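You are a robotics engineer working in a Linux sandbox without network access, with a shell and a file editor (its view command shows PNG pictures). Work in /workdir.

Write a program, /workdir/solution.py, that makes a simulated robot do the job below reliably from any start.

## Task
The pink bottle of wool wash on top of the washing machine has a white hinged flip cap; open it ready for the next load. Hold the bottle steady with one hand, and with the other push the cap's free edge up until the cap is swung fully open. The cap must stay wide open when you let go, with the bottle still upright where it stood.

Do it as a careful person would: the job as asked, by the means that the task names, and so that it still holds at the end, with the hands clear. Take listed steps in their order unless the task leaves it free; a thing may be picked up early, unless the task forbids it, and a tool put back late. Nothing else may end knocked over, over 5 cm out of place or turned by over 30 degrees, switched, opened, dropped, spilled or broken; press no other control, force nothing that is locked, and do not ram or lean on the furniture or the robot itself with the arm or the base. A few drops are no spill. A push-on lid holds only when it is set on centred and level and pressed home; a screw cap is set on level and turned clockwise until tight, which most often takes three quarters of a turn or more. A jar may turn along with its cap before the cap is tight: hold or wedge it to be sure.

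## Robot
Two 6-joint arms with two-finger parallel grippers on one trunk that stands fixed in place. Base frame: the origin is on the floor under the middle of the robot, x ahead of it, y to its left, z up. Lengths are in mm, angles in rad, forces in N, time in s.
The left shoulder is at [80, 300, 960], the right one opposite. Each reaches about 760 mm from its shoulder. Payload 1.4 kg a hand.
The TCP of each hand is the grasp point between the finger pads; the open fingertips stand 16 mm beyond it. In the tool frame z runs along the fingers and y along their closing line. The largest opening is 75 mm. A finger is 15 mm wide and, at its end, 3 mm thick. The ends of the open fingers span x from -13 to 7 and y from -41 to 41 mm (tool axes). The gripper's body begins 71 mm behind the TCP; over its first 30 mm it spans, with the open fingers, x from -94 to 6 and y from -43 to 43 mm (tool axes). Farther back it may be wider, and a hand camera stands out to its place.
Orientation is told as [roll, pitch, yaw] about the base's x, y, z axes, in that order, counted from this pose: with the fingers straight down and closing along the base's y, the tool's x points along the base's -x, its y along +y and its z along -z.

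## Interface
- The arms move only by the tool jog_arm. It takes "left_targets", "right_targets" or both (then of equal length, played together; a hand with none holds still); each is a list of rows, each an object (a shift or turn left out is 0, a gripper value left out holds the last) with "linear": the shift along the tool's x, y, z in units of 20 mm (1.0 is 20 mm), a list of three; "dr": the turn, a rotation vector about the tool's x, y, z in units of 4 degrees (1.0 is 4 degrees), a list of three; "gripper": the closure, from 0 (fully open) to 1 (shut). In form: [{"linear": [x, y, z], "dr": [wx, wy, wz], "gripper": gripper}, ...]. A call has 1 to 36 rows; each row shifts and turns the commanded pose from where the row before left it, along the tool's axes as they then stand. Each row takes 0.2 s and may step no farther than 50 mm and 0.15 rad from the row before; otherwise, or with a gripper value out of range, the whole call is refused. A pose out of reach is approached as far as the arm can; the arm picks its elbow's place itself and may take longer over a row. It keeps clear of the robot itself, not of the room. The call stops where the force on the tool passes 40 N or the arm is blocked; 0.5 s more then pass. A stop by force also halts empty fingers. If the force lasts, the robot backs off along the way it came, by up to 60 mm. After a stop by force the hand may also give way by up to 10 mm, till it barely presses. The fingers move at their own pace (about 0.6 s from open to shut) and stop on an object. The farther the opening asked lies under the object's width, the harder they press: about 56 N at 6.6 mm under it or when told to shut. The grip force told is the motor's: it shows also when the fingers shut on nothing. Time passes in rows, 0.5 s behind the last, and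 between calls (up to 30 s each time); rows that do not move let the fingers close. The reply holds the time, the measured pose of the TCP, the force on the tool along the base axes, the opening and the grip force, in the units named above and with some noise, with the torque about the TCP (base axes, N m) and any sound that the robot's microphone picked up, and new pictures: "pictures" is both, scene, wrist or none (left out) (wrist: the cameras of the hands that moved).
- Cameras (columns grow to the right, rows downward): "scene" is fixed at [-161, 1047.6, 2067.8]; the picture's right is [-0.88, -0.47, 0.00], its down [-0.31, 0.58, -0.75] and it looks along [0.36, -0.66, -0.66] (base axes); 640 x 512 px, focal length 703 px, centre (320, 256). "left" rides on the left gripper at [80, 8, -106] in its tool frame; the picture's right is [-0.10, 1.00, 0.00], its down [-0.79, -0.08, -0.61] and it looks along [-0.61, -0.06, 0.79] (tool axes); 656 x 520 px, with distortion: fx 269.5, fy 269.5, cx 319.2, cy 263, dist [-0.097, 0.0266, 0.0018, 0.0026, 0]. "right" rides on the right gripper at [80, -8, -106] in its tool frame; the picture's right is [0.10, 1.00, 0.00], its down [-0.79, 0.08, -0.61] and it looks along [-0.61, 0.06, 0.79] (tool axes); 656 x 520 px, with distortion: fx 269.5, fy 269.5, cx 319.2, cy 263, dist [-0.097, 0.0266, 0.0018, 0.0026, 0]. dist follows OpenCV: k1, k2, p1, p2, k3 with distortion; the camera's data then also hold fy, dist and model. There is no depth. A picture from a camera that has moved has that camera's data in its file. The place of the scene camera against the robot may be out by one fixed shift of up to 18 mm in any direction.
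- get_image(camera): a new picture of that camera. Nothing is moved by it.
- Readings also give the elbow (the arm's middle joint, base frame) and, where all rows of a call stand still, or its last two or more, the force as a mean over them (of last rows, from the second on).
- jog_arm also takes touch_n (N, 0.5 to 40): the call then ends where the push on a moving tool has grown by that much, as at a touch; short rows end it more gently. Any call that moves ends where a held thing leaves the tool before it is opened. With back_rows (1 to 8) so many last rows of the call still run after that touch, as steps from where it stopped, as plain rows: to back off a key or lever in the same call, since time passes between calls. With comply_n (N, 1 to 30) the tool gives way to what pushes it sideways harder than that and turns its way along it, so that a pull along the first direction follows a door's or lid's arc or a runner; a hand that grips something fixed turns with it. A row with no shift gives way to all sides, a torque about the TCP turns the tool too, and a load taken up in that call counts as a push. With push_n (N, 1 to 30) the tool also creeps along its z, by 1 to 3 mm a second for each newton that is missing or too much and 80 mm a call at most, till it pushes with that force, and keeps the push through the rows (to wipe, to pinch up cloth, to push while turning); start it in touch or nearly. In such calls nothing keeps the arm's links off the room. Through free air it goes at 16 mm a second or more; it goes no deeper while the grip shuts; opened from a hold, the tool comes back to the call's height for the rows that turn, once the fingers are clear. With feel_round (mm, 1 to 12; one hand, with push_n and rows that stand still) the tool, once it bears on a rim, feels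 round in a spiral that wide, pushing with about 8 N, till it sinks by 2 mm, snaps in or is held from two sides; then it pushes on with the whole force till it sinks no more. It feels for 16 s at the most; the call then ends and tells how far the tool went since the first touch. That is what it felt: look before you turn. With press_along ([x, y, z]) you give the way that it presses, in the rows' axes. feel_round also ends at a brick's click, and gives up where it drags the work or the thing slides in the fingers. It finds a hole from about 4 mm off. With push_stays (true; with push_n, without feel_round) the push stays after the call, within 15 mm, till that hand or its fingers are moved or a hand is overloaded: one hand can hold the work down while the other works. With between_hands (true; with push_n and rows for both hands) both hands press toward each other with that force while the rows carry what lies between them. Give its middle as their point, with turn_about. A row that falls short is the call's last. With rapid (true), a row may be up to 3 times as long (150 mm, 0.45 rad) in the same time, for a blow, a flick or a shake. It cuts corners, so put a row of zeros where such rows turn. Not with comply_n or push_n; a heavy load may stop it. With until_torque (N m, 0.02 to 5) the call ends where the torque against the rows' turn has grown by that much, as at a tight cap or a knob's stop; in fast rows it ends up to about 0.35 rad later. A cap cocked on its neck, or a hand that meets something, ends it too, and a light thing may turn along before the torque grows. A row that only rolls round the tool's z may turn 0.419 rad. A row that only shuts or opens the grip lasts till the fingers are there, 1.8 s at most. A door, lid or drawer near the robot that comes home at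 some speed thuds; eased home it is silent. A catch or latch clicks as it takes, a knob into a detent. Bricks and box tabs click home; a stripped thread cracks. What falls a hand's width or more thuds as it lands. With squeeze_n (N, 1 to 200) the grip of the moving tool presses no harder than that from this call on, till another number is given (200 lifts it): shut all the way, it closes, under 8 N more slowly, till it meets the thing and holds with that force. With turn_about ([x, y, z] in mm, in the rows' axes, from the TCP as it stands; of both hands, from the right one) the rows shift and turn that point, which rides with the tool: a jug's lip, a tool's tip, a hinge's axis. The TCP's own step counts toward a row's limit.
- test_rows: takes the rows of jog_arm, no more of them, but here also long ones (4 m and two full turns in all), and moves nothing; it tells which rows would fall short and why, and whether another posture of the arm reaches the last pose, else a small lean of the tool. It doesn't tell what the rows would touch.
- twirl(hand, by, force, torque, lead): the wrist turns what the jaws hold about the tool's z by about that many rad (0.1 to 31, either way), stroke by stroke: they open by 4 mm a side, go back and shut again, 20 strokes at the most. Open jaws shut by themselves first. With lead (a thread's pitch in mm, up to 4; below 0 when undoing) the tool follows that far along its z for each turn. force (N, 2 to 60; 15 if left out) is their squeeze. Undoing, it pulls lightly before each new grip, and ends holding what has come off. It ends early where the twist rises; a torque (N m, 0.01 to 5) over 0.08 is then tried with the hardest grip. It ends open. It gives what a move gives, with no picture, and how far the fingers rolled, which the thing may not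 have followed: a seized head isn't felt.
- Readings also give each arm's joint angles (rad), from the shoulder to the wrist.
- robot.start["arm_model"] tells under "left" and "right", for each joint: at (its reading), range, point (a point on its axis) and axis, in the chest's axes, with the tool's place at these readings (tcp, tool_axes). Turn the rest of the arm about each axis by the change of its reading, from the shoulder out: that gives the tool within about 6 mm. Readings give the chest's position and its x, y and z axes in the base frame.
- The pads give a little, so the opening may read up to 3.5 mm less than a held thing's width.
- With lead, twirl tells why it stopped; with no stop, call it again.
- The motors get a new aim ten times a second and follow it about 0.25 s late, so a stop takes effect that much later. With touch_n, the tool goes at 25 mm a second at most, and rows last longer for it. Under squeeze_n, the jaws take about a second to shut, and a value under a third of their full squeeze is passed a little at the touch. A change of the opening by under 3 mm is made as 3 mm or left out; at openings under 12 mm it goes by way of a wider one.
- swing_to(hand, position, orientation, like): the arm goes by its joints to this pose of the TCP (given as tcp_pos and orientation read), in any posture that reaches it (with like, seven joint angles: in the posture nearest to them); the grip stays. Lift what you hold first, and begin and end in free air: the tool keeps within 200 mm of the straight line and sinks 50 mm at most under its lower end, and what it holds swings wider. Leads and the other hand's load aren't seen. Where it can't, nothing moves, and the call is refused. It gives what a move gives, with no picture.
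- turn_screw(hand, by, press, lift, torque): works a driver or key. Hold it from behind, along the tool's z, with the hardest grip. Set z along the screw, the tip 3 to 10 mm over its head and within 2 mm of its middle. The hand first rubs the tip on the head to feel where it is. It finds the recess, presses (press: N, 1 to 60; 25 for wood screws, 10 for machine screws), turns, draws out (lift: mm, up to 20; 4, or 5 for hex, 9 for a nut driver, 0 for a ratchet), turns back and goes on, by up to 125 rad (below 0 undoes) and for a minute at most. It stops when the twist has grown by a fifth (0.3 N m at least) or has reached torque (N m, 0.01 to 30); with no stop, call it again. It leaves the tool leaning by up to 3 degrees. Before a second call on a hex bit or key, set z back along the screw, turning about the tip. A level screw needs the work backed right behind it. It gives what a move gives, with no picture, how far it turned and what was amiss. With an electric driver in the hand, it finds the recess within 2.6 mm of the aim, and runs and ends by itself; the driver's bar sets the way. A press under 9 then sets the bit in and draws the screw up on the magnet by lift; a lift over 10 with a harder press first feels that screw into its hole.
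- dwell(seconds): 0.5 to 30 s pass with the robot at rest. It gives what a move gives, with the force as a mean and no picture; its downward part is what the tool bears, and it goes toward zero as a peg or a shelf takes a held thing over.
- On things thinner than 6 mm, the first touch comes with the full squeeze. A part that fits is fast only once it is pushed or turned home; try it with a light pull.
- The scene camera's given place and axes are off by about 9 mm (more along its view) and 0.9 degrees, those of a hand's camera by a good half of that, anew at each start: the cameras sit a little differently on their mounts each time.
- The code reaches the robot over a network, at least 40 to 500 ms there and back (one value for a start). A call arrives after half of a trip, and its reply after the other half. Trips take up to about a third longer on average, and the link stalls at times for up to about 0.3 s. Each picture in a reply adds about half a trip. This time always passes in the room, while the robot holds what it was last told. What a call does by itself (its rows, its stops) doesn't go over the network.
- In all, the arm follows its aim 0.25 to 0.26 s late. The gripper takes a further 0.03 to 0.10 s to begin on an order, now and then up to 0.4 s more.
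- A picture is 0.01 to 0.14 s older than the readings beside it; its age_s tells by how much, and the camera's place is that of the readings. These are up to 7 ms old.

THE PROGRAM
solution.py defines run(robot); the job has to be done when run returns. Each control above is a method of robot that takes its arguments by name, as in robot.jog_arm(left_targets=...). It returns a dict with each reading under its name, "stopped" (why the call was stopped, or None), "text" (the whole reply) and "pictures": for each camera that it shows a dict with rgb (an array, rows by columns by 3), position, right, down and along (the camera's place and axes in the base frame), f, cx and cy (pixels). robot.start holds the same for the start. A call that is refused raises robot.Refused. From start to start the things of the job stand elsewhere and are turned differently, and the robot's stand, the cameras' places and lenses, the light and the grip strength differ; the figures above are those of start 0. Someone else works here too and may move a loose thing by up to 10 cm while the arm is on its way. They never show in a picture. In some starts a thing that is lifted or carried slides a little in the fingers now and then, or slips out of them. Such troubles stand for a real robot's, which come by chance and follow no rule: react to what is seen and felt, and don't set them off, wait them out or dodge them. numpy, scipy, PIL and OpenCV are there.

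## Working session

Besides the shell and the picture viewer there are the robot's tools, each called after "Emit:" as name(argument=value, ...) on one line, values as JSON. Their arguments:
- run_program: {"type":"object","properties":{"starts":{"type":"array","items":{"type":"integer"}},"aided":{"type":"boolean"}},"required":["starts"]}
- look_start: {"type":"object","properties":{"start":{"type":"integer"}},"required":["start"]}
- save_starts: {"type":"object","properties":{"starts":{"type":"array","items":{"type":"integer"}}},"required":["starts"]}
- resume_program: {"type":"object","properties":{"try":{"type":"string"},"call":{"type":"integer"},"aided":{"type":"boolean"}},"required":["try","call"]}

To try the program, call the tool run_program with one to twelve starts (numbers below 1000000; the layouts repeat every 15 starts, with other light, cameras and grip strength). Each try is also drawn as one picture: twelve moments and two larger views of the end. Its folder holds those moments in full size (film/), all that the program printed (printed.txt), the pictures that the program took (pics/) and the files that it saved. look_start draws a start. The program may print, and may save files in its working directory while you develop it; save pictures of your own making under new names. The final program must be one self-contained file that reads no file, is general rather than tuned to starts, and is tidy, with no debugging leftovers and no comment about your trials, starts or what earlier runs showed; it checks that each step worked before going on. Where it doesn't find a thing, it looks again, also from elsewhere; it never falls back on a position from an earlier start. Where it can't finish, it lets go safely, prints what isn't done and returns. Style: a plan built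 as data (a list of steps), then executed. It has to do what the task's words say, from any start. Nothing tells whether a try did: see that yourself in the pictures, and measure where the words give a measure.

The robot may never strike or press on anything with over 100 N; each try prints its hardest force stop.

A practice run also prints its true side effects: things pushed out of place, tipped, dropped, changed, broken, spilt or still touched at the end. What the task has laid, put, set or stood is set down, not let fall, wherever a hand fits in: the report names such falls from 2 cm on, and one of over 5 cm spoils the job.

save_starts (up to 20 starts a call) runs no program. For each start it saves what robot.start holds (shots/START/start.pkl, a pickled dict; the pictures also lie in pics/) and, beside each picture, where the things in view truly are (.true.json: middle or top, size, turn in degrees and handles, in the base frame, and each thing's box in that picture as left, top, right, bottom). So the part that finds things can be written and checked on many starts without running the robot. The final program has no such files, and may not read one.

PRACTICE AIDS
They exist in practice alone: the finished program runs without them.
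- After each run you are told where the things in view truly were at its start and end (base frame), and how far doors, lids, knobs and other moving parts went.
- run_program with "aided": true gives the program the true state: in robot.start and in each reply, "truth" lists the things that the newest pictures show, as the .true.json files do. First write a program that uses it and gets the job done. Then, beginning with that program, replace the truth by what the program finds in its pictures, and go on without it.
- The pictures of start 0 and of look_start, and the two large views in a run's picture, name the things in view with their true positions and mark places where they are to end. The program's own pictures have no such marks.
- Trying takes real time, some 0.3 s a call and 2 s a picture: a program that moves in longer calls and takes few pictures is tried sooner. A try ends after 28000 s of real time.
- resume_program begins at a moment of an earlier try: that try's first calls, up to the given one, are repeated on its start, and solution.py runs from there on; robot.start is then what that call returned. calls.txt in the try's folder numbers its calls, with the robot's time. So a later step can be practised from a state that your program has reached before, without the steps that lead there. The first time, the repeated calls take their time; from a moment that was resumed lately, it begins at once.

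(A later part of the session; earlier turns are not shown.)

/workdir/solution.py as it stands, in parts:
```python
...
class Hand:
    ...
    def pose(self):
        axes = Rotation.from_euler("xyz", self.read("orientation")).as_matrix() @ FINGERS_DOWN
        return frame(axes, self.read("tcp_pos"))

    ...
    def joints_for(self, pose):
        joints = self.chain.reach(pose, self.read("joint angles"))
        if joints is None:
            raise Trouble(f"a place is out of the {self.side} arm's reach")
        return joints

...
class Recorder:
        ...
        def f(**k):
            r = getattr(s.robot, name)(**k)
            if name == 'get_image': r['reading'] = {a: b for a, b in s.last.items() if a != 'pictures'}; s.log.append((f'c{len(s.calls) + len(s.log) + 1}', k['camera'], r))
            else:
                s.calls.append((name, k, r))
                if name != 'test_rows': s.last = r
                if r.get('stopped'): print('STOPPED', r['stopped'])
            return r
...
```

```bash
cd /workdir; cat > dev/t_band2.py <<'E'
import sys,pickle,runpy,os,numpy as np
run=os.path.abspath('runs/'+sys.argv[1]); os.chdir('/tmp')
G=runpy.run_path(run+'/solution.py')
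np.set_printoptions(suppress=True,linewidth=200,formatter={'float':lambda x:f'{x:5.1f}'})
calls=pickle.load(open(run+'/calls.pkl','rb')); log=pickle.load(open(run+'/log.pkl','rb'))
class Replay:
    start=pickle.load(open(run+'/start.pkl','rb')); Refused=KeyError
    def get_image(s,**k): return log.pop(0)[2]
    def __getattr__(s,n): return lambda **k: calls.pop(0)[2]
H=G['Hand']; f0=H.follow; s0=H.settle; D=lambda q:np.delete(np.degrees(q),2); goal=[None]; OUT=[]
def settle(s,g,*a,**k):
    goal[0]=s.joints_for(g); OUT.append('-'); r=s0(s,g,*a,**k); goal[0]=None; return r
def follow(s,*a,**k):
    q0=s.joints_for(s.pose()); f0(s,*a,**k); q=s.joints_for(s.pose())
    if goal[0] is not None and s.side==sys.argv[2]: OUT.append(f'want {D(goal[0]-q0)} moved {D(q-q0)} lag {D(s.joints_for(s.aim)-q)} left {D(goal[0]-q)}\n')
H.settle=settle; H.follow=follow
job=G['Job'](G['Recorder'](Replay()))
try:
    for n,f,*a in G['PLAN']: f(job,*a)
except Exception as e: pass
print(''.join(OUT[:int(sys.argv[3])]))
E
python dev/t_band2.py 020_start7 right 34; python dev/t_band2.py 020_start9 right 24
```

```text
---want [ -3.6  20.9 -26.5  18.7  -4.3   1.6] moved [ -3.5  20.5 -25.7  18.4  -4.3   1.3] lag [ -0.2   1.0  -1.2   0.6  -0.3   0.6] left [ -0.0   0.4  -0.8   0.2  -0.1   0.3]
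-want [ -0.1  22.6 -35.9  23.2   1.2   2.8] moved [ -0.1  21.9 -34.5  22.4   1.4   3.2] lag [ -0.2   1.7  -2.6   1.3   0.1   0.1] left [ -0.1   0.7  -1.4   0.8  -0.2  -0.5]
---want [  0.2   2.8  -2.6   1.7   0.3   0.2] moved [  0.2   3.5  -3.0   2.2   0.4   0.3] lag [  0.1   1.0  -1.4   0.8   0.2   0.2] left [ -0.0  -0.7   0.4  -0.4  -0.1  -0.0]
want [ -0.0  -0.7   0.4  -0.4  -0.1  -0.0] moved [  0.1  -0.7   1.5  -1.2  -0.2   0.1] lag [  0.0  -0.5  -0.6   0.4  -0.2   0.1] left [ -0.1   0.1  -1.0   0.7   0.1  -0.1]
-want [ -0.2   0.3   4.1  -4.5   0.1  -0.2] moved [ -0.2   0.5   3.9  -4.4  -0.1  -0.1] lag [ -0.2   0.3   0.6  -0.5  -0.1  -0.4] left [ -0.1  -0.2   0.2  -0.2   0.2  -0.1]
want [ -0.1  -0.2   0.2  -0.2   0.2  -0.1] moved [  0.1   0.0  -0.4   0.2   0.5  -0.2] lag [ -0.2  -0.8   1.2  -0.9   0.0  -0.3] left [ -0.1  -0.3   0.6  -0.4  -0.3   0.0]
-want [ -0.1  -0.8   0.9  -0.5  -0.4  -0.4] moved [ -0.0  -0.3   1.1  -0.6  -0.6  -0.5] lag [ -0.2  -1.3   1.1  -0.8  -0.1  -0.2] left [ -0.0  -0.5  -0.1   0.1   0.2   0.2]
want [ -0.0  -0.5  -0.1   0.1   0.2   0.2] moved [  0.1  -1.1   0.0   0.2   0.5   0.3] lag [ -0.3  -0.7  -0.5   0.3  -0.0   0.1] left [ -0.1   0.6  -0.1  -0.1  -0.3  -0.2]
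want [ -0.1   0.6  -0.1  -0.1  -0.3  -0.2] moved [ -0.3   0.3  -0.1  -0.5  -0.4  -0.1] lag [ -0.1   0.9  -0.5   0.1  -0.2  -0.3] left [  0.2   0.3  -0.1   0.4   0.1  -0.1]
want [  0.2   0.3  -0.1   0.4   0.1  -0.1] moved [  0.3   1.0  -0.8   1.1   0.1  -0.3] lag [  0.0   0.2   0.3  -0.3   0.2   0.0] left [ -0.1  -0.7   0.7  -0.6  -0.1   0.3]
-want [ 14.1  21.8 -50.2  47.9  39.0 -10.4] moved [ 14.2  22.5 -51.7  48.9  39.1 -10.6] lag [  0.2  -0.2   1.1  -0.7   0.2  -0.1] left [ -0.1  -0.8   1.6  -1.1  -0.1   0.1]
-want [ -0.7  -1.1   2.2  -1.4  -0.3  -0.5] moved [ -0.6  -0.5   2.2  -1.2  -0.3  -0.3] lag [ -0.3  -1.1   1.1  -0.8  -0.3  -0.4] left [ -0.1  -0.6   0.1  -0.1  -0.0  -0.1]
want [ -0.1  -0.6   0.1  -0.1  -0.0  -0.1] moved [ -0.2  -0.2  -0.1   0.2   0.0  -0.0] lag [ -0.3  -1.5   1.3  -1.1  -0.3  -0.4] left [  0.0  -0.4   0.2  -0.3  -0.0  -0.1]
-want [ -0.8   0.1  -2.3   1.7  -0.4  -0.8] moved [ -0.7   0.4  -2.9   1.9  -0.3  -0.6] lag [ -0.3   0.3   0.2   0.1  -0.4  -0.6] left [ -0.1  -0.3   0.6  -0.3  -0.1  -0.2]
-want [ -0.9  -0.7   0.4   0.3  -0.4  -1.0] moved [ -0.9  -0.6   0.9   0.5  -0.2  -1.3] lag [ -0.4  -0.7  -0.0   0.1  -0.6  -0.3] left [ -0.0  -0.1  -0.5  -0.2  -0.2   0.4]
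want [ -0.0  -0.1  -0.5  -0.2  -0.2   0.4] moved [ -0.2  -0.2  -0.6  -0.4  -0.7   0.5] lag [ -0.1  -0.7  -0.2  -0.1  -0.2   0.1] left [  0.2   0.0   0.2   0.2   0.4  -0.1]
-want [ -0.7  -1.2   2.1  -0.4   0.1  -0.9] moved [ -0.6  -1.0   2.2  -0.6   0.2  -0.8] lag [ -0.2  -0.9   0.3  -0.2   0.2  -0.3] left [ -0.0  -0.2  -0.1   0.2  -0.1  -0.1]
want [ -0.0  -0.2  -0.1   0.2  -0.1  -0.1] moved [ -0.1  -1.0   0.8  -0.2  -0.3  -0.1] lag [ -0.1  -0.0  -1.4   0.7  -0.1  -0.4] left [  0.1   0.9  -0.9   0.4   0.1  -0.0]
-want [ -0.8  -0.6   1.8  -0.9  -0.2  -0.8] moved [ -0.7  -0.2   1.0  -0.5  -0.2  -1.0] lag [ -0.2  -0.9   1.2  -0.7  -0.3  -0.1] left [ -0.1  -0.4   0.8  -0.4   0.0   0.2]

---want [ -7.1  -0.1  23.0 -39.9 -24.3   0.7] moved [ -7.1  -1.0  22.9 -40.5 -24.3   0.6] lag [ -0.2   0.3   0.5  -0.1  -0.2   0.3] left [ -0.1   0.8   0.1   0.6   0.1   0.1]
want [ -0.1   0.8   0.1   0.6   0.1   0.1] moved [ -0.0   1.0   0.2   0.9   0.1  -0.1] lag [ -0.2   0.4   0.4   0.1   0.3   0.4] left [ -0.0  -0.2  -0.1  -0.3   0.0   0.1]
-want [ -2.7  11.6  -1.4 -25.1 -18.6   8.8] moved [ -2.7  11.5  -1.2 -24.7 -18.6   8.6] lag [ -0.2   0.6  -0.6  -0.7  -0.4   0.6] left [ -0.1   0.1  -0.2  -0.3  -0.1   0.3]
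---want [  0.0   2.9  -1.0  -5.7  -3.2   2.7] moved [ -0.0   2.9  -0.7  -6.1  -3.1   3.0] lag [ -0.1   0.5  -0.9   0.0  -0.3  -0.0] left [  0.1  -0.0  -0.3   0.4  -0.0  -0.3]
-want [  2.8   2.0  -2.9  -0.1   2.6   0.8] moved [  2.6   2.1  -3.3  -0.1   2.2   1.1] lag [  0.3   0.4  -0.6   0.1   0.7   0.0] left [  0.2  -0.1   0.3   0.1   0.4  -0.2]
want [  0.2  -0.1   0.3   0.1   0.4  -0.2] moved [  0.2  -0.1   0.2   1.1   1.0  -1.0] lag [  0.2  -0.6   0.5  -0.7   0.2   0.5] left [ -0.1  -0.1   0.1  -1.1  -0.5   0.8]
want [ -0.1  -0.1   0.1  -1.1  -0.5   0.8] moved [  0.0  -0.0   0.2  -1.2  -0.7   0.7] lag [  0.2  -0.6   0.3  -0.5  -0.1   0.6] left [ -0.1  -0.0  -0.2   0.2   0.2   0.0]
want [ -0.1  -0.0  -0.2   0.2   0.2   0.0] moved [ -0.2   0.0  -0.0   0.5   0.2   0.0] lag [ -0.1  -0.6  -0.6   0.0   0.2   0.5] left [  0.1  -0.0  -0.1  -0.3  -0.0   0.0]
-want [  2.3  -9.5   0.7  29.3   2.0 -60.6] moved [  2.5  -9.2   0.7  29.6   2.0 -60.7] lag [  0.2  -0.9   0.5   0.1   0.3  -0.1] left [ -0.2  -0.3   0.1  -0.3   0.0   0.1]
want [ -0.2  -0.3   0.1  -0.3   0.0   0.1] moved [ -0.3  -0.3   0.3  -0.5   0.1   0.2] lag [  0.0  -1.0   0.3  -0.1   0.2   0.1] left [  0.2  -0.1  -0.3   0.2  -0.1  -0.1]
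-want [ -0.1   0.9  -1.9   0.9  -0.3  -0.2] moved [ -0.0   0.9  -2.0   1.1  -0.5  -0.2] lag [ -0.2   0.6  -0.3   0.2  -0.1  -0.2] left [ -0.1   0.0   0.1  -0.1   0.2   0.0]
-want [ -0.5   1.0  -3.0   2.2  -0.2  -0.2] moved [ -0.4   0.9  -2.9   2.2  -0.5  -0.1] lag [ -0.3   0.6  -0.6   0.4   0.1  -0.3] left [ -0.1   0.1  -0.2   0.1   0.4  -0.1]
want [ -0.1   0.1  -0.2   0.1   0.4  -0.1] moved [ -0.1   0.1  -0.6   0.6   0.4  -0.7] lag [ -0.3   0.6  -0.1  -0.2   0.3   0.3] left [ -0.0  -0.0   0.4  -0.5  -0.0   0.6]
```

```bash
cd /workdir && cat build.sh && wc -l src/* && cat src/a_base.py && cat src/d_hand.py
```

```text
#!/bin/sh
cd /workdir; cat src/a_base.py src/b_vision.py src/c_plan.py src/d_hand.py src/e_steps.py > solution.py
[ "$1" = final ] || cat dev/harness.py "$@" >> solution.py
python -c "import ast;ast.parse(open('/workdir/solution.py').read())"
  130 src/a_base.py
  247 src/b_vision.py
  174 src/c_plan.py
  101 src/d_hand.py
  182 src/e_steps.py
  834 total
"""Open the flip cap of the pink wool wash bottle.

One hand holds the bottle down on the washing machine. The other sets one pad on the cap's free
edge, backs the hinge with the other pad, and pushes the edge up out of its catch; the first pad
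alone then pushes it on over to the stop. The arms are soft and their readings are off by more
than the cap is thick, so each hand steers by where its own camera sees the bottle.

Lengths are in mm and poses are 4x4 matrices. The bottle's frame has its origin in the middle of
the foot, z up, and x toward the label and the cap's free edge.
"""
from collections import namedtuple
from contextlib import suppress
from itertools import product

import cv2
import numpy as np
from numpy.linalg import inv, norm
from scipy.ndimage import map_coordinates
from scipy.optimize import least_squares
from scipy.spatial.distance import cdist
from scipy.spatial.transform import Rotation

UP = np.array([0.0, 0.0, 1.0])
FINGERS_DOWN = np.diag([-1.0, 1.0, -1.0])
SIDES = {"left": 1, "right": -1}

# The machine and the bottle.
MACHINE_TOP = 850.0
HALF_WIDTHS = np.array([23.0, 31.0])
PROFILE_Z = [-0.6, 30.0, 60.0, 90.0, 124.3, 139.0]
PROFILE_SCALE = [0.875, 0.96, 0.992, 0.97, 0.96, 0.672]
LABEL_Z, LABEL_SPAN = (23.7, 104.2), 1.04
CAP_RADIUS, COLLAR_Z, LID_Z = 16.0, (139.0, 154.0), (155.0, 159.6)
HINGE = np.array([-CAP_RADIUS, 0.0, LID_Z[0]])
LIFTED, WIDE_OPEN = 42.0, 130.0  # degrees

# The hands and arms. The third joint reading is a dummy.
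TIP_CORNER = np.array([6.0, 0.0, 16.0])
TIP_SPACING, FULL_OPENING, CAP_OPENING = 80.2, 75.0, 46.0
WRIST = np.array([-44.0, 0.0, -166.0])
POSTURE = np.array([0.4, 0.2, 0.0, 2.2, -0.3, 1.57, 0.0])
JOINT_SLACK = np.radians([0.2, 0.8, 0.0, 0.6, 0.5, 0.4, 0.35])
JOINT_GIVE = 1 / np.array([80, 80, np.inf, 80, 20, 10, 10]) / 1000  # rad per N mm


class Trouble(Exception):
    """A step did not work."""


# ---------------------------------------------------------------- geometry

def frame(axes=np.eye(3), origin=(0, 0, 0)):
    pose = np.eye(4)
    pose[:3, :3], pose[:3, 3] = axes, origin
    return pose


def shift(x=0.0, y=0.0, z=0.0):
    return frame(origin=(x, y, z))


def turn(rotvec, about=(0, 0, 0)):
    axes = cv2.Rodrigues(np.array(rotvec, float))[0]
    return frame(axes, about - axes @ about)


def rotvec(pose):
    return Rotation.from_matrix(pose[:3, :3]).as_rotvec()


def apply(pose, points):
    return np.asarray(points) @ pose[:3, :3].T + pose[:3, 3]


def pointing(heading, pitch):
    """Fingers along a heading and dipped by pitch (degrees), with the camera hanging below."""
    along_x = frame([[0, 0, 1], [0, 1, 0], [-1, 0, 0]])
    return turn(UP * np.radians(heading)) @ turn([0, np.radians(pitch), 0]) @ along_x


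def swing(angle):
    """The lid's motion about its hinge, for an angle in degrees."""
    return turn([0, -np.radians(angle), 0], HINGE)


def ring(half_widths, z, around=np.linspace(0, 2 * np.pi, 72, endpoint=False)):
    flat = np.c_[np.cos(around), np.sin(around)] * half_widths
    return np.c_[flat, np.broadcast_to(z, len(flat))]


BODY = np.vstack([ring(HALF_WIDTHS * k, z) for z, k in zip(PROFILE_Z, PROFILE_SCALE)])
COLLAR = np.vstack([ring(CAP_RADIUS, z) for z in COLLAR_Z])
LID = np.vstack([ring(CAP_RADIUS, z) for z in LID_Z])
TAB = np.array([[x, y, z] for x in (13, 20.5) for y in (-6, 6) for z in (157.3, 159.5)])


class Chain:
    """One arm's kinematics."""

    def __init__(self, model, chest):
        self.zero = np.array(model["at"])
        self.low, self.high = np.array(model["range"]).T
        self.points, self.axes = np.add(model["point"], chest), np.array(model["axis"])
        tool_axes = Rotation.from_matrix(np.transpose(model["tool_axes"])).as_matrix()
        self.tool = frame(tool_axes, np.add(model["tcp"], chest))

    def forward(self, joints):
        """The tool's pose, a point on each joint's axis, and the Jacobian."""
        pose, points, axes = np.eye(4), [], []
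        for point, axis, angle in zip(self.points, self.axes, joints - self.zero):
            points.append(apply(pose, point))
            axes.append(pose[:3, :3] @ axis)
            pose = pose @ turn(axis * angle, point)
        pose = pose @ self.tool
        jacobian = np.c_[np.cross(axes, pose[:3, 3] - points), axes].T * (JOINT_GIVE > 0)
        return pose, points, jacobian

    def reach(self, goal, joints=POSTURE):
        """Joint angles for a pose of the tool, or None."""
        weights = np.array([1 / 300] * 3 + [1] * 3)
        for _ in range(25):
            pose, _, jacobian = self.forward(joints)
            error = np.r_[goal[:3, 3] - pose[:3, 3], rotvec(goal @ inv(pose))] * weights
            if norm(error) < 2e-4:
                return joints
            jacobian = jacobian * weights[:, None]
            step = np.linalg.solve(jacobian.T @ jacobian + 1e-3 * np.eye(7), jacobian.T @ error)
            joints = np.clip(joints + step / max(1, 2 * abs(step).max()), self.low, self.high)
        return None


# ---------------------------------------------------------------- moving

class Hand:
    """One arm: its readings, the pose it was last told (aim), and where it sees the bottle."""

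    def __init__(self, robot, side, readings):
        self.robot, self.side, self.readings = robot, side, readings
        self.chain = Chain(readings["arm_model"][side], readings["chest position"])
        self.home = shift(280, SIDES[side] * 250, 1040) @ pointing(0, 85)
        self.aim = self.pose()
        self.eye_error = None
        self.grip = self.stations = self.bottle = None
        self.station = None

    def read(self, name):
        return np.array(self.readings[f"{self.side}_{name}"])

    def pose(self):
        axes = Rotation.from_euler("xyz", self.read("orientation")).as_matrix() @ FINGERS_DOWN
        return frame(axes, self.read("tcp_pos"))

    def balls(self):
        return arm_balls(self.chain, self.read("joint angles"), self.read("opening"))

    def jog(self, rows, **options):
        for first in range(0, len(rows), 36):
            reply = self.robot.jog_arm(**{f"{self.side}_targets": rows[first:first + 36]}, **options)
            self.readings.update(reply)
            hitch = reply["stopped"] or next((key for key in reply if "out of reach" in key), None)
            if hitch:
                self.aim = self.pose()
                raise Trouble(f"the {self.side} arm was stopped: {hitch}")

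    def follow(self, aims, stride=30.0, twist=0.12):
        """Lead the aim through these poses, by so many mm and rad a row at most."""
        rows = []
        for aim in aims:
            way, spin = aim[:3, 3] - self.aim[:3, 3], rotvec(inv(self.aim) @ aim)
            count = 1 + int(max(norm(way) / stride, norm(spin) / twist))
            for i in range(count):
                axes = (self.aim @ turn(spin * i / count))[:3, :3]
                rows.append({"linear": (way @ axes / count / 20).tolist(),
                             "dr": (np.degrees(spin) / count / 4).tolist()})
            self.aim = aim
        self.jog(rows)

    def set_opening(self, opening):
        self.jog([{"gripper": 1 - opening / FULL_OPENING}, {}])

    def squeeze(self, force):
        self.jog([{"gripper": 1.0}, {}, {}], squeeze_n=force)
        return self.read("opening")

    def joints_for(self, pose):
        joints = self.chain.reach(pose, self.read("joint angles"))
        if joints is None:
            raise Trouble(f"a place is out of the {self.side} arm's reach")
        return joints

    def aim_for(self, joints):
        return self.chain.forward(np.clip(joints, self.chain.low, self.chain.high))[0]

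    def settle(self, goal, stride=10.0, within=1.0, attempts=4):
        """Bring the readings to a pose; each joint is led by as much as its friction holds it back."""
        wanted = self.joints_for(goal)
        for _ in range(attempts):
            now = self.joints_for(self.pose())
            told, way = self.joints_for(self.aim), np.sign(wanted - now)
            lead = way * np.clip(way * (told - now), 0.7 * JOINT_SLACK, 3 * JOINT_SLACK)
            self.follow([self.aim_for(np.where(abs(wanted - now) > 0.0012, wanted + lead, told))], stride)
            miss = norm((self.pose() - goal)[:3, 3])
            if miss < within:
                break
        return miss

    def bear_down(self, force):
        jacobian = self.chain.forward(self.read("joint angles"))[2]
        bend = -force * jacobian[2] * JOINT_GIVE
        bend += np.clip(bend, -JOINT_SLACK / 2, JOINT_SLACK / 2)
        self.follow([self.aim_for(self.joints_for(self.pose()) + bend)], stride=8)

    def relax(self):
        self.follow([self.pose()], stride=8)

    def look(self):
        picture = self.robot.get_image(camera=self.side)["pictures"][self.side]
        return View(picture, 0 * UP if self.eye_error is None else self.pose()[:3, :3] @ self.eye_error)

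    def place_camera(self, views):
        """Find where the camera really sits from where the open fingertips show in its pictures."""
        view, pose = views[-1], self.pose()
        bright = np.max([each.bright for each in views], axis=0)
        expected = view.project(apply(pose, TIP_CORNER + [[0, -39, 0], [0, 39, 0]]))
        rays = np.array([view.ray(find_fingertip(bright, near, outward))
                         for near, outward in zip(expected, (-1, 1))]) @ pose[:3, :3]
        lengths, misfit = np.linalg.lstsq(np.c_[-rays[0], rays[1]], [0, TIP_SPACING, 0], rcond=None)[:2]
        error = TIP_CORNER - apply(inv(pose), view.eye) - lengths @ rays / 2
        if misfit[0] < 2.5 ** 2 and norm(error) < 25:
            self.eye_error = error
```

```bash
cd /workdir && cat src/e_steps.py && cat src/c_plan.py
```

```text
# ---------------------------------------------------------------- the steps

# Where the hands look from: ahead, to the side, height (mm), turn inward and dip (degrees).
LOOKOUTS = [(382, 115, 1100, 30, 50), (400, 130, 1150, 15, 55), (330, 200, 1100, 45, 45)]
FINGER_LOOKOUTS = [(330, 170, 1060, 20, 75), (350, 140, 1080, 10, 70), (370, 120, 1060, 30, 80)]

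# How far a sighting may be out when the next is made: mm along x, y, z and rad about them.
DOUBT_FAR = (30, 30, 20, 0.05, 0.05, 0.06)
DOUBT_NEAR = (6, 6, 4, 0.015, 0.015, 0.03)
DOUBT_UNMOVED = (5, 5, 0.5, 0.005, 0.005, 0.03)


class Job:
    def __init__(self, robot):
        readings = dict(robot.start)
        self.hands = {side: Hand(robot, side, readings) for side in SIDES}
        self.roles = {}
        self.bottle = None
        self.lid_angle = 0.0

    def travel(self, hand, goal):
        other = next(each for each in self.hands.values() if each is not hand)
        bottle = next(pose for pose in (hand.bottle, self.bottle, shift(1e4)) if pose is not None)
        hand.follow(choose_route(hand.chain, hand.read("joint angles"), goal, bottle, other.balls()), 45, 0.14)

    def look_from(self, hand, lookout):
        ahead, aside, height, inward, dip = lookout
        sign = SIDES[hand.side]
        self.travel(hand, shift(ahead, sign * aside, height) @ pointing(-sign * inward, dip))
        return hand.look()

    def sight(self, hand, doubt, leeway):
        """Update where this hand has the bottle; it may be off by leeway mm without having moved."""
        view = hand.look()
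        guess = centre_on_pink(view, hand.bottle) if doubt is DOUBT_FAR else hand.bottle
        seen = fit_edges(view, guess, doubt, lid_shut=self.lid_angle < 5)
        moved = norm(apply(seen, FIT_PIVOT) - apply(hand.bottle, FIT_PIVOT))
        if likeness(view, seen) < 0.6 or moved > leeway:
            raise Trouble("the bottle is not where it was seen before")
        hand.bottle = seen
        return view


def raise_hands(job):
    for hand in job.hands.values():
        if hand.read("opening") < FULL_OPENING - 1:
            hand.set_opening(FULL_OPENING)
        hand.follow([hand.home])


def place_cameras(job):
    for hand in job.hands.values():
        views = [hand.look()] if hand.eye_error is None else []
        for lookout in FINGER_LOOKOUTS:
            if hand.eye_error is None:
                views.append(job.look_from(hand, lookout))
                hand.place_camera(views)
        if hand.eye_error is None:
            raise Trouble(f"the {hand.side} camera doesn't show the fingertips")


def survey(job):
    for lookout in LOOKOUTS:
        views = [job.look_from(hand, lookout) for hand in job.hands.values()]
        with suppress(Trouble):
            sightings = find_bottle(views)
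            break
    else:
        raise Trouble("the pink bottle is not in sight from anywhere")
    for hand, seen in zip(job.hands.values(), sightings):
        hand.bottle = seen
    mean = np.mean(sightings, axis=0)
    job.bottle = standing(*mean[:2, 3], facing_of(mean))


def share_out(job):
    grips = choose_grips({side: hand.chain for side, hand in job.hands.items()}, job.bottle)
    for role, grip, layout in zip(("holder", "opener"), grips, (holder_stations, opener_stations)):
        hand = job.roles[role] = job.hands[grip.side]
        hand.grip, hand.stations = grip, layout(grip)
    opener = job.roles["opener"]
    job.travel(opener, opener.home)


def come_beside(job, role):
    hand = job.roles[role]
    job.travel(hand, job.bottle @ hand.stations.above)
    hand.station = "above"
    job.sight(hand, DOUBT_FAR, 35)
    for hand.station, doubt in (("before", DOUBT_FAR), ("beside", DOUBT_NEAR)):
        hand.settle(hand.bottle @ getattr(hand.stations, hand.station), 16, within=3, attempts=2)
        job.sight(hand, doubt, 20)


def move_in(job, role):
    """Go the last bit, and correct until the hand's camera has it in its place."""
    hand = job.roles[role]
    hand.station = "work"
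    for _ in range(3):
        hand.settle(hand.bottle @ hand.stations.work, 8)
        job.sight(hand, DOUBT_NEAR, 15)
        miss = norm((hand.pose() - hand.bottle @ hand.stations.work)[:3, 3])
        if miss < 2:
            break
    if miss > 5:
        raise Trouble(f"the {hand.side} hand stays {miss:.0f} mm from its place")


def hold_bottle(job):
    holder = job.roles["holder"]
    if not 38 < holder.squeeze(40) < 68:
        raise Trouble("the fingers did not close on the bottle")
    holder.bear_down(6)
    job.sight(job.roles["opener"], DOUBT_UNMOVED, 15)


def lift_free_edge(job):
    opener = job.roles["opener"]
    opener.set_opening(CAP_OPENING)
    opener.settle(opener.bottle @ opener.stations.work @ shift(z=-24), within=2, attempts=2)
    move_in(job, "opener")
    if not 27 < opener.squeeze(40) < 35:
        raise Trouble("the pads did not meet the lid's rim")
    start, bottle = opener.pose(), opener.bottle
    opener.follow([bottle @ swing(angle) @ inv(bottle) @ start for angle in np.linspace(0, LIFTED, 16)])
    opener.set_opening(CAP_OPENING)
    job.lid_angle = LIFTED


def push_wide_open(job):
    opener = job.roles["opener"]
    for pose in push_path(opener.grip, job.lid_angle):
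        opener.settle(opener.bottle @ pose, 5, within=1.5, attempts=2)
        opener.look()
    clear = shift(6, 0, 16) @ pose
    for pose in (clear, clear @ shift(z=-30), shift(z=12) @ opener.stations.beside):
        opener.settle(opener.bottle @ pose, 8, within=3, attempts=2)
        opener.look()
    opener.station = "beside"
    job.sight(opener, DOUBT_NEAR, 20)


def let_go(job):
    holder = job.roles["holder"]
    holder.relax()
    holder.set_opening(FULL_OPENING)


def withdraw(job, role, to=None):
    hand = job.roles[role]
    while hand.station not in ("above", to):
        hand.station = Stations._fields[Stations._fields.index(hand.station) - 1]
        hand.settle(hand.bottle @ getattr(hand.stations, hand.station), 14, within=4, attempts=2)
        hand.look()
    if to is None:
        job.travel(hand, hand.home)
        hand.station = None


PLAN = [
    ("raise both hands", raise_hands),
    ("check the cameras against the fingertips", place_cameras),
    ("find the bottle", survey),
    ("choose which hand holds and which opens", share_out),
    ("bring the holding hand beside the bottle", come_beside, "holder"),
    ("bring the opening hand beside the cap", come_beside, "opener"),
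    ("put the holding hand round the bottle", move_in, "holder"),
    ("hold the bottle steady", hold_bottle),
    ("push the cap's free edge up", lift_free_edge),
    ("push the cap fully open", push_wide_open),
    ("take the opening hand away", withdraw, "opener", "before"),
    ("let go of the bottle", let_go),
    ("take the holding hand away", withdraw, "holder"),
    ("take the opening hand away", withdraw, "opener"),
]


def run(robot):
    job = Job(robot)
    for name, step, *arguments in PLAN:
        step(job, *arguments)

# ---------------------------------------------------------------- choosing the grips

# A hand comes at the bottle from an azimuth with its fingers dipped by pitch, both in degrees.
# The azimuth and the place of its shoulder are in the bottle's frame.
Grip = namedtuple("Grip", "side azimuth pitch shoulder cost balls")
Stations = namedtuple("Stations", "above before beside work")


def detour(azimuth, shoulder):
    return (np.degrees(np.arctan2(shoulder[1], shoulder[0])) - azimuth + 180) % 360 - 180


def stations(grip, work, standoff):
    """A hand's poses in the bottle's frame, from above the cap's height down to its work."""
    def at(distance, height, toward_shoulder, dip):
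        azimuth = grip.azimuth + toward_shoulder * detour(grip.azimuth, grip.shoulder)
        return (turn(UP * np.radians(azimuth)) @ shift(distance, 0, height)
                @ pointing(180, grip.pitch + dip * (40 - grip.pitch)))
    x, y, z = apply(work, [0, 0, -standoff])
    return Stations(above=at(max(95, norm(grip.shoulder[:2]) - 520), 220, 0.6, 1),
                    before=at(np.hypot(x, y) + 30, 0.75 * z + 58, 0.3, 0.45),
                    beside=at(np.hypot(x, y), z + 4, 0.05, 0.08), work=work)


def holder_stations(grip):
    work = turn(UP * np.radians(grip.azimuth)) @ shift(9, 0, 108) @ pointing(180, grip.pitch)
    return stations(grip, work, 42)


def opener_stations(grip):
    """At work the lid's free edge and its hinge lie between the tips of the pads."""
    depth = 9.5 - 2.5 * np.cos(np.radians(grip.pitch))
    work = shift(z=LID_Z[1]) @ pointing(grip.azimuth + 180, grip.pitch) @ shift(0.5, 0, -depth)
    return stations(grip, work, 32)


def push_pose(grip, angle, lever, bite):
    """The open hand's pose that sets its front pad against the lid at this angle.

    The pad stands level with the spot that is lever mm from the hinge, bite mm past first touch.
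    """
    pinch = opener_stations(grip).work
    pose = shift(*apply(swing(angle), HINGE + [lever, 0, 0]) - UP * LID_Z[1]) @ pinch
    lid = np.vstack([LID] + [ring(radius, LID_Z[0]) for radius in np.arange(CAP_RADIUS)])
    x, y, z = apply(inv(pose) @ swing(angle), lid).T
    on_pad = (x < TIP_CORNER[0]) & (z < TIP_CORNER[2]) & (z - x < TIP_CORNER.sum())
    front = np.sign(pinch[0, 1])
    return pose @ shift(y=front * ((front * y[on_pad]).max() - bite - CAP_OPENING / 2))


def push_path(grip, start):
    """Poses that carry the free edge from the start angle to the stop; the pad rises ahead of it."""
    def lever(angle):
        return np.interp(angle, [0, 42, 55, 70, 130], [24, 24, 27, 28, 27])
    angles = np.linspace(start, WIDE_OPEN, 2 + int((WIDE_OPEN - start) / 16))
    bites = [0] + [1] * (len(angles) - 2) + [3]
    return ([push_pose(grip, start, lever(start), -5)]
            + [push_pose(grip, angle, lever(angle), bite) for angle, bite in zip(angles, bites)])


def beads(start, end, radii, count):
    return np.c_[np.linspace(start, end, count), np.linspace(*np.broadcast_to(radii, 2), count)]


def hand_balls(opening):
    """Balls (x, y, z, radius) that cover the hand and its camera, in the tool frame."""
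    balls = [beads([-44, 0, -185], [-44, 0, -115], 32, 4), beads([0, 0, -115], [88, 0, -116], (8, 18), 5)]
    for x, z in ((-83, -60), (-63, -50), (-43, -28), (-22, -6), (0, 13)):
        thick = 4 + (13 - z) / 8
        balls.append(beads([x, -38, -81], [x, 38, -81], 13, 5))
        balls += [beads([x, s * (opening / 2 + thick - 1), z], [x, s * (opening / 2 + 14), -62],
                        (thick, 14), 2 + (z + 62) // 10) for s in (-1, 1)]
    return np.vstack(balls)


def arm_balls(chain, joints, opening):
    pose, points, jacobian = chain.forward(joints)
    hand, wrist = hand_balls(opening), apply(pose, WRIST)
    motor = jacobian[3:, 5] * np.sign(jacobian[3:, 5] @ (points[5] - wrist))
    return np.vstack([np.c_[apply(pose, hand[:, :3]), hand[:, 3]], beads(points[3], points[4], (70, 42), 6),
                      beads(points[4], wrist, 40, 3), beads(wrist, wrist + 70 * motor, 38, 3)])


def gap(some, others):
    return (cdist(some[:, :3], others[:, :3]) - some[:, 3:] - others[:, 3]).min()


def top_gap(balls):
    return (balls[:, 2] - balls[:, 3]).min() - MACHINE_TOP


def dryer_gap(balls, bottle):
    """The distance from the space over the dryer to the left, where the basket stands."""
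    short = np.array([385, max(260, bottle[1, 3] + 210)]) - balls[:, :2]
    return (norm(short.clip(min=0), axis=1) + short.max(1).clip(max=0) - balls[:, 3]).min()


def shortfall(value, wanted, unit):
    return (max(0, wanted - value) / unit) ** 2


def rate_grip(grip, chain, bottle, on_the_way, at_work):
    """The grip with its cost and the room it takes at work, or None where the arm can't do it."""
    joints, margins, balls = POSTURE, [], []
    for pose, opening in [(pose, FULL_OPENING) for pose in on_the_way] + at_work:
        joints = chain.reach(bottle @ pose, joints)
        if joints is None:
            return None
        margins.append(np.minimum(joints - chain.low, chain.high - joints)[JOINT_GIVE > 0].min())
        balls.append(arm_balls(chain, joints, opening))
    cost = (shortfall(np.degrees(min(margins)), 12, 4) + shortfall(top_gap(np.vstack(balls)), 30, 15)
            + shortfall(dryer_gap(np.vstack(balls), bottle), 25, 15))
    balls = np.vstack(balls[len(on_the_way):])
    balls[:, 3] += np.minimum(0.08 * norm(balls[:, :3] - apply(bottle, UP * 150), axis=1), 12)
    return grip._replace(cost=grip.cost + cost, balls=balls)


def choose_grips(chains, bottle):
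    """The holding and the opening grip that suit the arms and leave each other room."""
    holds, opens = [], []
    for (side, chain), azimuth in product(chains.items(), range(0, 360, 10)):
        shoulder, askew = apply(inv(bottle), chain.points[0]), abs(azimuth % 180 - 90)
        if abs(detour(azimuth, shoulder)) > 90:
            continue
        for pitch in (7, 13):
            grip = Grip(side, azimuth, pitch, shoulder, min(askew, 45) / 90, None)
            *way, work = holder_stations(grip)
            holds.append(rate_grip(grip, chain, bottle, way, [(work, 2 * norm(HALF_WIDTHS * work[:2, 1]))]))
        for pitch in range(5, 81, 12) if askew <= 40 else ():
            grip = Grip(side, azimuth, pitch, shoulder, (askew / 25) ** 2, None)
            *way, work = opener_stations(grip)
            poses = [work, swing(LIFTED / 2) @ work, swing(LIFTED) @ work, push_pose(grip, WIDE_OPEN, 27, 3)]
            opens.append(rate_grip(grip, chain, bottle, way, [(pose, CAP_OPENING) for pose in poses]))

    pairs = [(a, b) for a, b in product(filter(None, holds), filter(None, opens)) if a.side != b.side]
    best, lowest = None, 25
    for hold, opening in sorted(pairs, key=lambda pair: pair[0].cost + pair[1].cost):
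        if hold.cost + opening.cost >= lowest:
            break
        cost = hold.cost + opening.cost + shortfall(gap(hold.balls, opening.balls), 10, 5)
        if cost < lowest:
            best, lowest = (hold, opening), cost
    if best is None:
        raise Trouble("the two hands can't both get at the bottle where it stands")
    return best


def choose_route(chain, joints, goal, bottle, other_arm):
    """Poses along a way to the goal that keeps off the bottle, the machines and the other arm."""
    column = beads(bottle[:3, 3], bottle[:3, 3] + UP * 150, 32, 6)

    def room(angles):
        balls = arm_balls(chain, angles, FULL_OPENING)
        return min(gap(balls, column) - 40, top_gap(balls) - 40, gap(balls, other_arm) - 35,
                   dryer_gap(balls, bottle) - 25, 0)

    end = chain.reach(goal)
    if end is None:
        raise Trouble("a place for the hand is out of reach")
    lifts = [shift(z=80), shift(x=-70, z=80)]
    exits = [[]] + [[chain.reach(lift @ chain.forward(joints)[0], joints)] for lift in lifts]
    entries = [[]] + [[chain.reach(lift @ goal, end)] for lift in lifts]
    routes = []
    for stops in ([joints] + a + b + [end] for a, b in product(exits, entries)):
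        if all(stop is not None for stop in stops):
            way = np.vstack([np.linspace(a, b, int(abs(b - a).max() / 0.07) + 2)[1:]
                             for a, b in zip(stops, stops[1:])])
            routes.append((min(map(room, way)), way))
    least, way = max(routes, key=lambda route: route[0] - 0.2 * len(route[1]))
    if least < min(room(joints), room(end)) - 20:
        raise Trouble("there is no clear way for the hand")
    return [chain.forward(angles)[0] for angles in way]
```

```bash
cd /workdir && cat src/b_vision.py
```

```text
# ---------------------------------------------------------------- seeing

PINK, LABEL, CAP = 1, 2, 3
FIT_PIVOT = np.array([0.0, 0.0, 130.0])


class View:
    """A hand camera's picture, with how pink each pixel is beside the machine's white top."""

    def __init__(self, picture, eye_error):
        self.eye = picture["position"] + eye_error
        axes = [picture[name] for name in ("right", "down", "along")]
        self.axes = Rotation.from_matrix(axes).as_matrix()
        self.lens = np.array([[picture["f"], 0, picture["cx"]],
                              [0, picture.get("fy", picture["f"]), picture["cy"]], [0, 0, 1]])
        self.distortion = np.array(picture.get("dist", np.zeros(5)), float)
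        self.rgb = cv2.GaussianBlur(picture["rgb"].astype(np.float32), (0, 0), 0.8)

        logs, grey = np.log(self.rgb + 8), self.rgb.mean(2)
        machine = (grey > np.percentile(grey, 75)) & (self.rgb.max(2) < 250)
        machine[len(grey) // 3:] = False
        if machine.any():
            logs -= np.median(logs[machine] - logs[machine][:, 1:2], axis=0)
        red, blue = logs[..., 0] - logs[..., 1], logs[..., 2] - logs[..., 1]
        self.bright = grey / np.float32(np.percentile(grey, 80))
        self.pink = np.clip((blue + 0.7 * red) / 0.22, 0, 1)
        self.pink *= (red > 0.03) & (red - blue < 0.42) & (self.bright > 0.2)

    def flatten(self, points):
        local = (points - self.eye) @ self.axes.T
        return local[:, :2] / np.maximum(local[:, 2:], 1)

    def project(self, points):
        x, y = self.flatten(points).clip(-2, 2).T
        k1, k2, p1, p2, k3 = self.distortion
        r2 = x * x + y * y
        k = 1 + r2 * (k1 + r2 * (k2 + r2 * k3)) + 2 * p1 * y + 2 * p2 * x
        return np.c_[x * k + p2 * r2, y * k + p1 * r2] @ self.lens[:2, :2] + self.lens[:2, 2]

    def ray(self, pixel):
        flat = cv2.undistortPoints(np.array([[pixel]], float), self.lens, self.distortion)
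        return np.r_[flat.ravel(), 1] @ self.axes


def peek(image, pixels, how=cv2.INTER_LINEAR):
    return cv2.remap(image, pixels.astype(np.float32), None, how, borderMode=cv2.BORDER_REPLICATE)


def silhouette(view, bottle, points):
    flat = view.flatten(apply(bottle, points)).astype(np.float32) * 1000
    return points[cv2.convexHull(flat, returnPoints=False).ravel()]


def outlines(view, bottle, lid_shut):
    """The bottle's parts from back to front, as (kind, outline in the bottle's frame)."""
    eye = apply(inv(bottle), view.eye)
    body = [(PINK, silhouette(view, bottle, BODY))]
    around = np.linspace(-LABEL_SPAN, LABEL_SPAN, 41)
    around = around[ring(1 / HALF_WIDTHS, 0, around) @ eye > 0.97]
    if len(around) > 1:
        rows = np.array([ring(HALF_WIDTHS * np.interp(z, PROFILE_Z, PROFILE_SCALE) + 0.85, z, around)
                         for z in np.linspace(*LABEL_Z, 8)])
        body.append((LABEL, np.vstack([rows[0], rows[1:-1, -1], rows[-1, ::-1], rows[-2:0:-1, 0]])))
    pieces = [np.vstack([COLLAR, LID]), TAB] if lid_shut else [COLLAR]
    cap = [(CAP, silhouette(view, bottle, piece)) for piece in pieces]
    return body + cap if eye[2] > COLLAR_Z[0] else cap + body


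def paint(view, bottle, parts):
    image = np.zeros(view.pink.shape, np.uint8)
    for kind, outline in parts:
        corners = np.round(view.project(apply(bottle, outline)) * 8).astype(np.int32)
        cv2.fillPoly(image, [corners], kind, shift=3)
    return image


def along_outline(view, bottle, outline, spacing):
    """Evenly spaced points of an outline, with their pixels and outward normals."""
    outline = np.vstack([outline, outline[:1]])
    corners = view.project(apply(bottle, outline))
    sides = np.diff(corners, axis=0)
    lengths = norm(sides, axis=1) + 1e-9
    starts = np.r_[0, np.cumsum(lengths)]
    at = np.arange(0.5, starts[-1], spacing)
    points = np.transpose([np.interp(at, starts, column) for column in outline.T])
    sense = np.sign(cv2.contourArea(corners.astype(np.float32), True))
    normals = sense * sides[:, ::-1] * [1, -1] / lengths[:, None]
    return points, view.project(apply(bottle, points)), normals[np.searchsorted(starts, at) - 1]


def across(pixels, normals, offsets):
    return pixels[:, None] + normals[:, None] * np.reshape(offsets, (-1, 1))


def visible_edges(view, bottle, lid_shut):
    """Points of the edges that should show: place, pixel, normal, and which way pink ends."""
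    parts = outlines(view, bottle, lid_shut)
    painted, behind, found = paint(view, bottle, parts), [0], []
    for kind, outline in parts:
        points, pixels, normals = along_outline(view, bottle, outline, 2 if kind == CAP else 3)
        if len(points):
            inside, outside = peek(painted, across(pixels, normals, [-1.8, 2.2]), cv2.INTER_NEAREST).T
            keep = (inside == kind) & (outside != kind) & np.isin(outside, behind)
            keep &= ((pixels > 3) & (pixels < np.array(painted.shape[::-1]) - 4)).all(1)
            pink_ends = (inside == PINK) * 1 - (outside == PINK)
            found.append([a[keep] for a in (points, pixels, normals, pink_ends)])
        behind.append(kind)
    if sum(len(part[0]) for part in found) < 20:
        raise Trouble("the bottle is out of the picture")
    return [np.concatenate(column) for column in zip(*found)]


def find_edges(view, pixels, normals, pink_ends, window):
    """How far along each normal the picture has such an edge, and whether it has one."""
    offsets = np.arange(-window - 2, window + 2.01, 0.5)
    lines = across(pixels, normals, offsets)
    colour, pink, offsets = peek(view.rgb, lines), peek(view.pink, lines), offsets[4:-4]
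    slope = norm(colour[:, 6:-2] - colour[:, 2:-6], axis=2)
    before, after, way = pink[:, :-8], pink[:, 8:], pink_ends[:, None]
    suits = np.where(way != 0, np.clip(((before - after) * way - 0.25) / 0.3, 0, 1),
                     np.maximum(before, after) < 0.5)
    score = (slope * suits * np.exp(-0.5 * (offsets / window) ** 2))[:, 1:-1]
    score *= (slope[:, 1:-1] >= slope[:, :-2]) & (slope[:, 1:-1] > slope[:, 2:])
    best, rows = score.argmax(1) + 1, np.arange(len(pixels))
    a, b, c = (slope[rows, best + k] for k in (-1, 0, 1))
    exact = offsets[best] + 0.25 * (a - c) / np.minimum(a - 2 * b + c, -1e-6)
    return exact, score.max(1) > np.where(pink_ends != 0, 6, 14)


def fit_edges(view, guess, doubt, lid_shut=True, windows=(14, 10, 6, 4, 3, 2.5)):
    """The pose that puts the bottle's edges on the picture's; doubt is the guess's, mm and rad."""
    def varied(change):
        return shift(*change[:3]) @ turn(change[3:], apply(guess, FIT_PIVOT)) @ guess

    def misses(change):
        off = view.project(apply(varied(change), points)) - pixels
        return np.r_[((off * normals).sum(1) - offsets)[good], change / doubt]

    change = np.zeros(6)
    for window in windows:
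        points, pixels, normals, pink_ends = visible_edges(view, varied(change), lid_shut)
        offsets, good = find_edges(view, pixels, normals, pink_ends, window)
        good &= (pink_ends != 0) | (window < 5)
        change = least_squares(misses, change, loss="cauchy", f_scale=window / 4,
                               x_scale=doubt, max_nfev=12).x
    return varied(change)


def pink_patches(view):
    """Masks of the picture's pink patches, the largest first."""
    pink = cv2.morphologyEx(np.uint8(view.pink > 0.6), cv2.MORPH_OPEN, np.ones((3, 3)))
    _, labels, stats, _ = cv2.connectedComponentsWithStats(pink)
    areas = stats[1:, cv2.CC_STAT_AREA]
    masks = [labels == i + 1 for i in np.argsort(-areas)[:6] if areas[i] > 25]
    return [mask for mask in masks if np.percentile(view.pink[mask], 75) > 0.8]


def middle(mask):
    moments = cv2.moments(cv2.convexHull(cv2.findNonZero(np.uint8(mask))))
    return np.array([moments["m10"], moments["m01"]]) / max(moments["m00"], 1)


def centre_on_pink(view, guess):
    """The guess, moved across the line of sight until it covers the pink patches near it."""
    waist = apply(guess, UP * 70)
    scale = view.lens[0, 0] / norm(waist - view.eye)
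    patches = [mask for mask in pink_patches(view) if mask.sum() > 60 * scale ** 2
               and norm(np.cross(waist - view.eye, (ray := view.ray(middle(mask))))) < 125 * norm(ray)]
    if not patches:
        raise Trouble("no bottle shows where it should be")
    seen = view.ray(middle(np.any(patches, axis=0)))
    for _ in range(3):
        drawn = paint(view, guess, outlines(view, guess, True)) == PINK
        if not drawn.any():
            raise Trouble("the bottle is out of the picture")
        guess = shift(*((waist - view.eye) @ view.axes[2] * (seen - view.ray(middle(drawn))))) @ guess
    return guess


def likeness(view, bottle):
    """Overlap, 0 to 1, of the pink that should show and the pink that does; fingers don't count."""
    painted = paint(view, bottle, outlines(view, bottle, True))
    near = cv2.dilate(painted, np.ones((15, 15))) > 0
    seen = view.pink[near] > 0.5
    drawn = (painted[near] == PINK) & (seen | (view.bright[near] > 0.45))
    return (seen & drawn).sum() / max((seen | drawn).sum(), 0.5 * (painted == PINK).sum(), 1)


def standing(x, y, facing):
    return shift(x, y, MACHINE_TOP) @ turn(UP * facing)


def facing_of(bottle):
    return np.arctan2(bottle[1, 0], bottle[0, 0])


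def search_view(view, facings):
    """For each way the bottle may face, its best pose in this view and how well that matches."""
    for patch in pink_patches(view):
        ray = view.ray(middle(patch))
        x, y, _ = view.eye + ray * (MACHINE_TOP + 70 - view.eye[2]) / min(ray[2], -1e-3)
        if not (300 < x < 900 and abs(y) < 400):
            continue
        try:
            ray = apply(centre_on_pink(view, standing(x, y, 0)), UP * 70) - view.eye
            x, y, _ = view.eye + ray * (MACHINE_TOP + 70 - view.eye[2]) / ray[2]
            poses = [fit_edges(view, centre_on_pink(view, standing(x, y, facing)),
                               (40, 40, 12, 0.05, 0.05, 0.003), windows=(10, 6, 4, 2.5))
                     for facing in facings]
        except Trouble:
            continue
        scores = np.array([likeness(view, pose) for pose in poses])
        if scores.max() > 0.65:
            return poses, scores
    raise Trouble("the pink bottle is not in sight")


def find_bottle(views):
    """The bottle's pose as each view has it, facing the way that suits them all."""
    results = [search_view(view, np.radians(np.arange(0, 360, 10))) for view in views]
    best = sum(scores for _, scores in results).argmax()
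    return [fit_edges(view, poses[best], (20, 20, 12, 0.05, 0.05, 0.1), windows=(4, 3, 2.5))
            for view, (poses, _) in zip(views, results)]


def find_fingertip(bright, near, outward):
    """The pixel of a dark finger's tip, which points up in the picture."""
    grid = np.mgrid[-26:27, -26:27].reshape(2, -1).T[:, None] + np.round(near)
    down = np.arange(4.0, 22.0, 2.0)

    def mean(x, y):
        return peek(bright, grid + np.c_[np.multiply(x, outward), y]).mean(1)

    def edge(start, way, low, high):
        steps = np.arange(low, high, 0.1)
        a, b = (map_coordinates(bright, (start + np.outer(steps + d, way)).T[::-1]) for d in (-0.7, 0.7))
        return steps[(b - a).argmax()]

    inside = np.maximum(mean(0.3 * down - 1, down), mean([0, 0], [3, 4]))
    around = [mean(5.5 + 0.8 * down, down), mean(-6.5 - 0.25 * down, down), mean([-2, 0, 2], [-3] * 3)]
    tip = grid[(np.min(around, 0) + 0.3 * np.mean(around, 0) - 1.3 * inside).argmax(), 0]
    for _ in range(2):
        tip[1] -= edge(tip, [0, -1], -3, 3)
        tip[0] += (edge(tip + [0, 2.5], [1, 0], 0, 7) - edge(tip + [0, 2.5], [-1, 0], 0, 7)) / 2
    return tip
```

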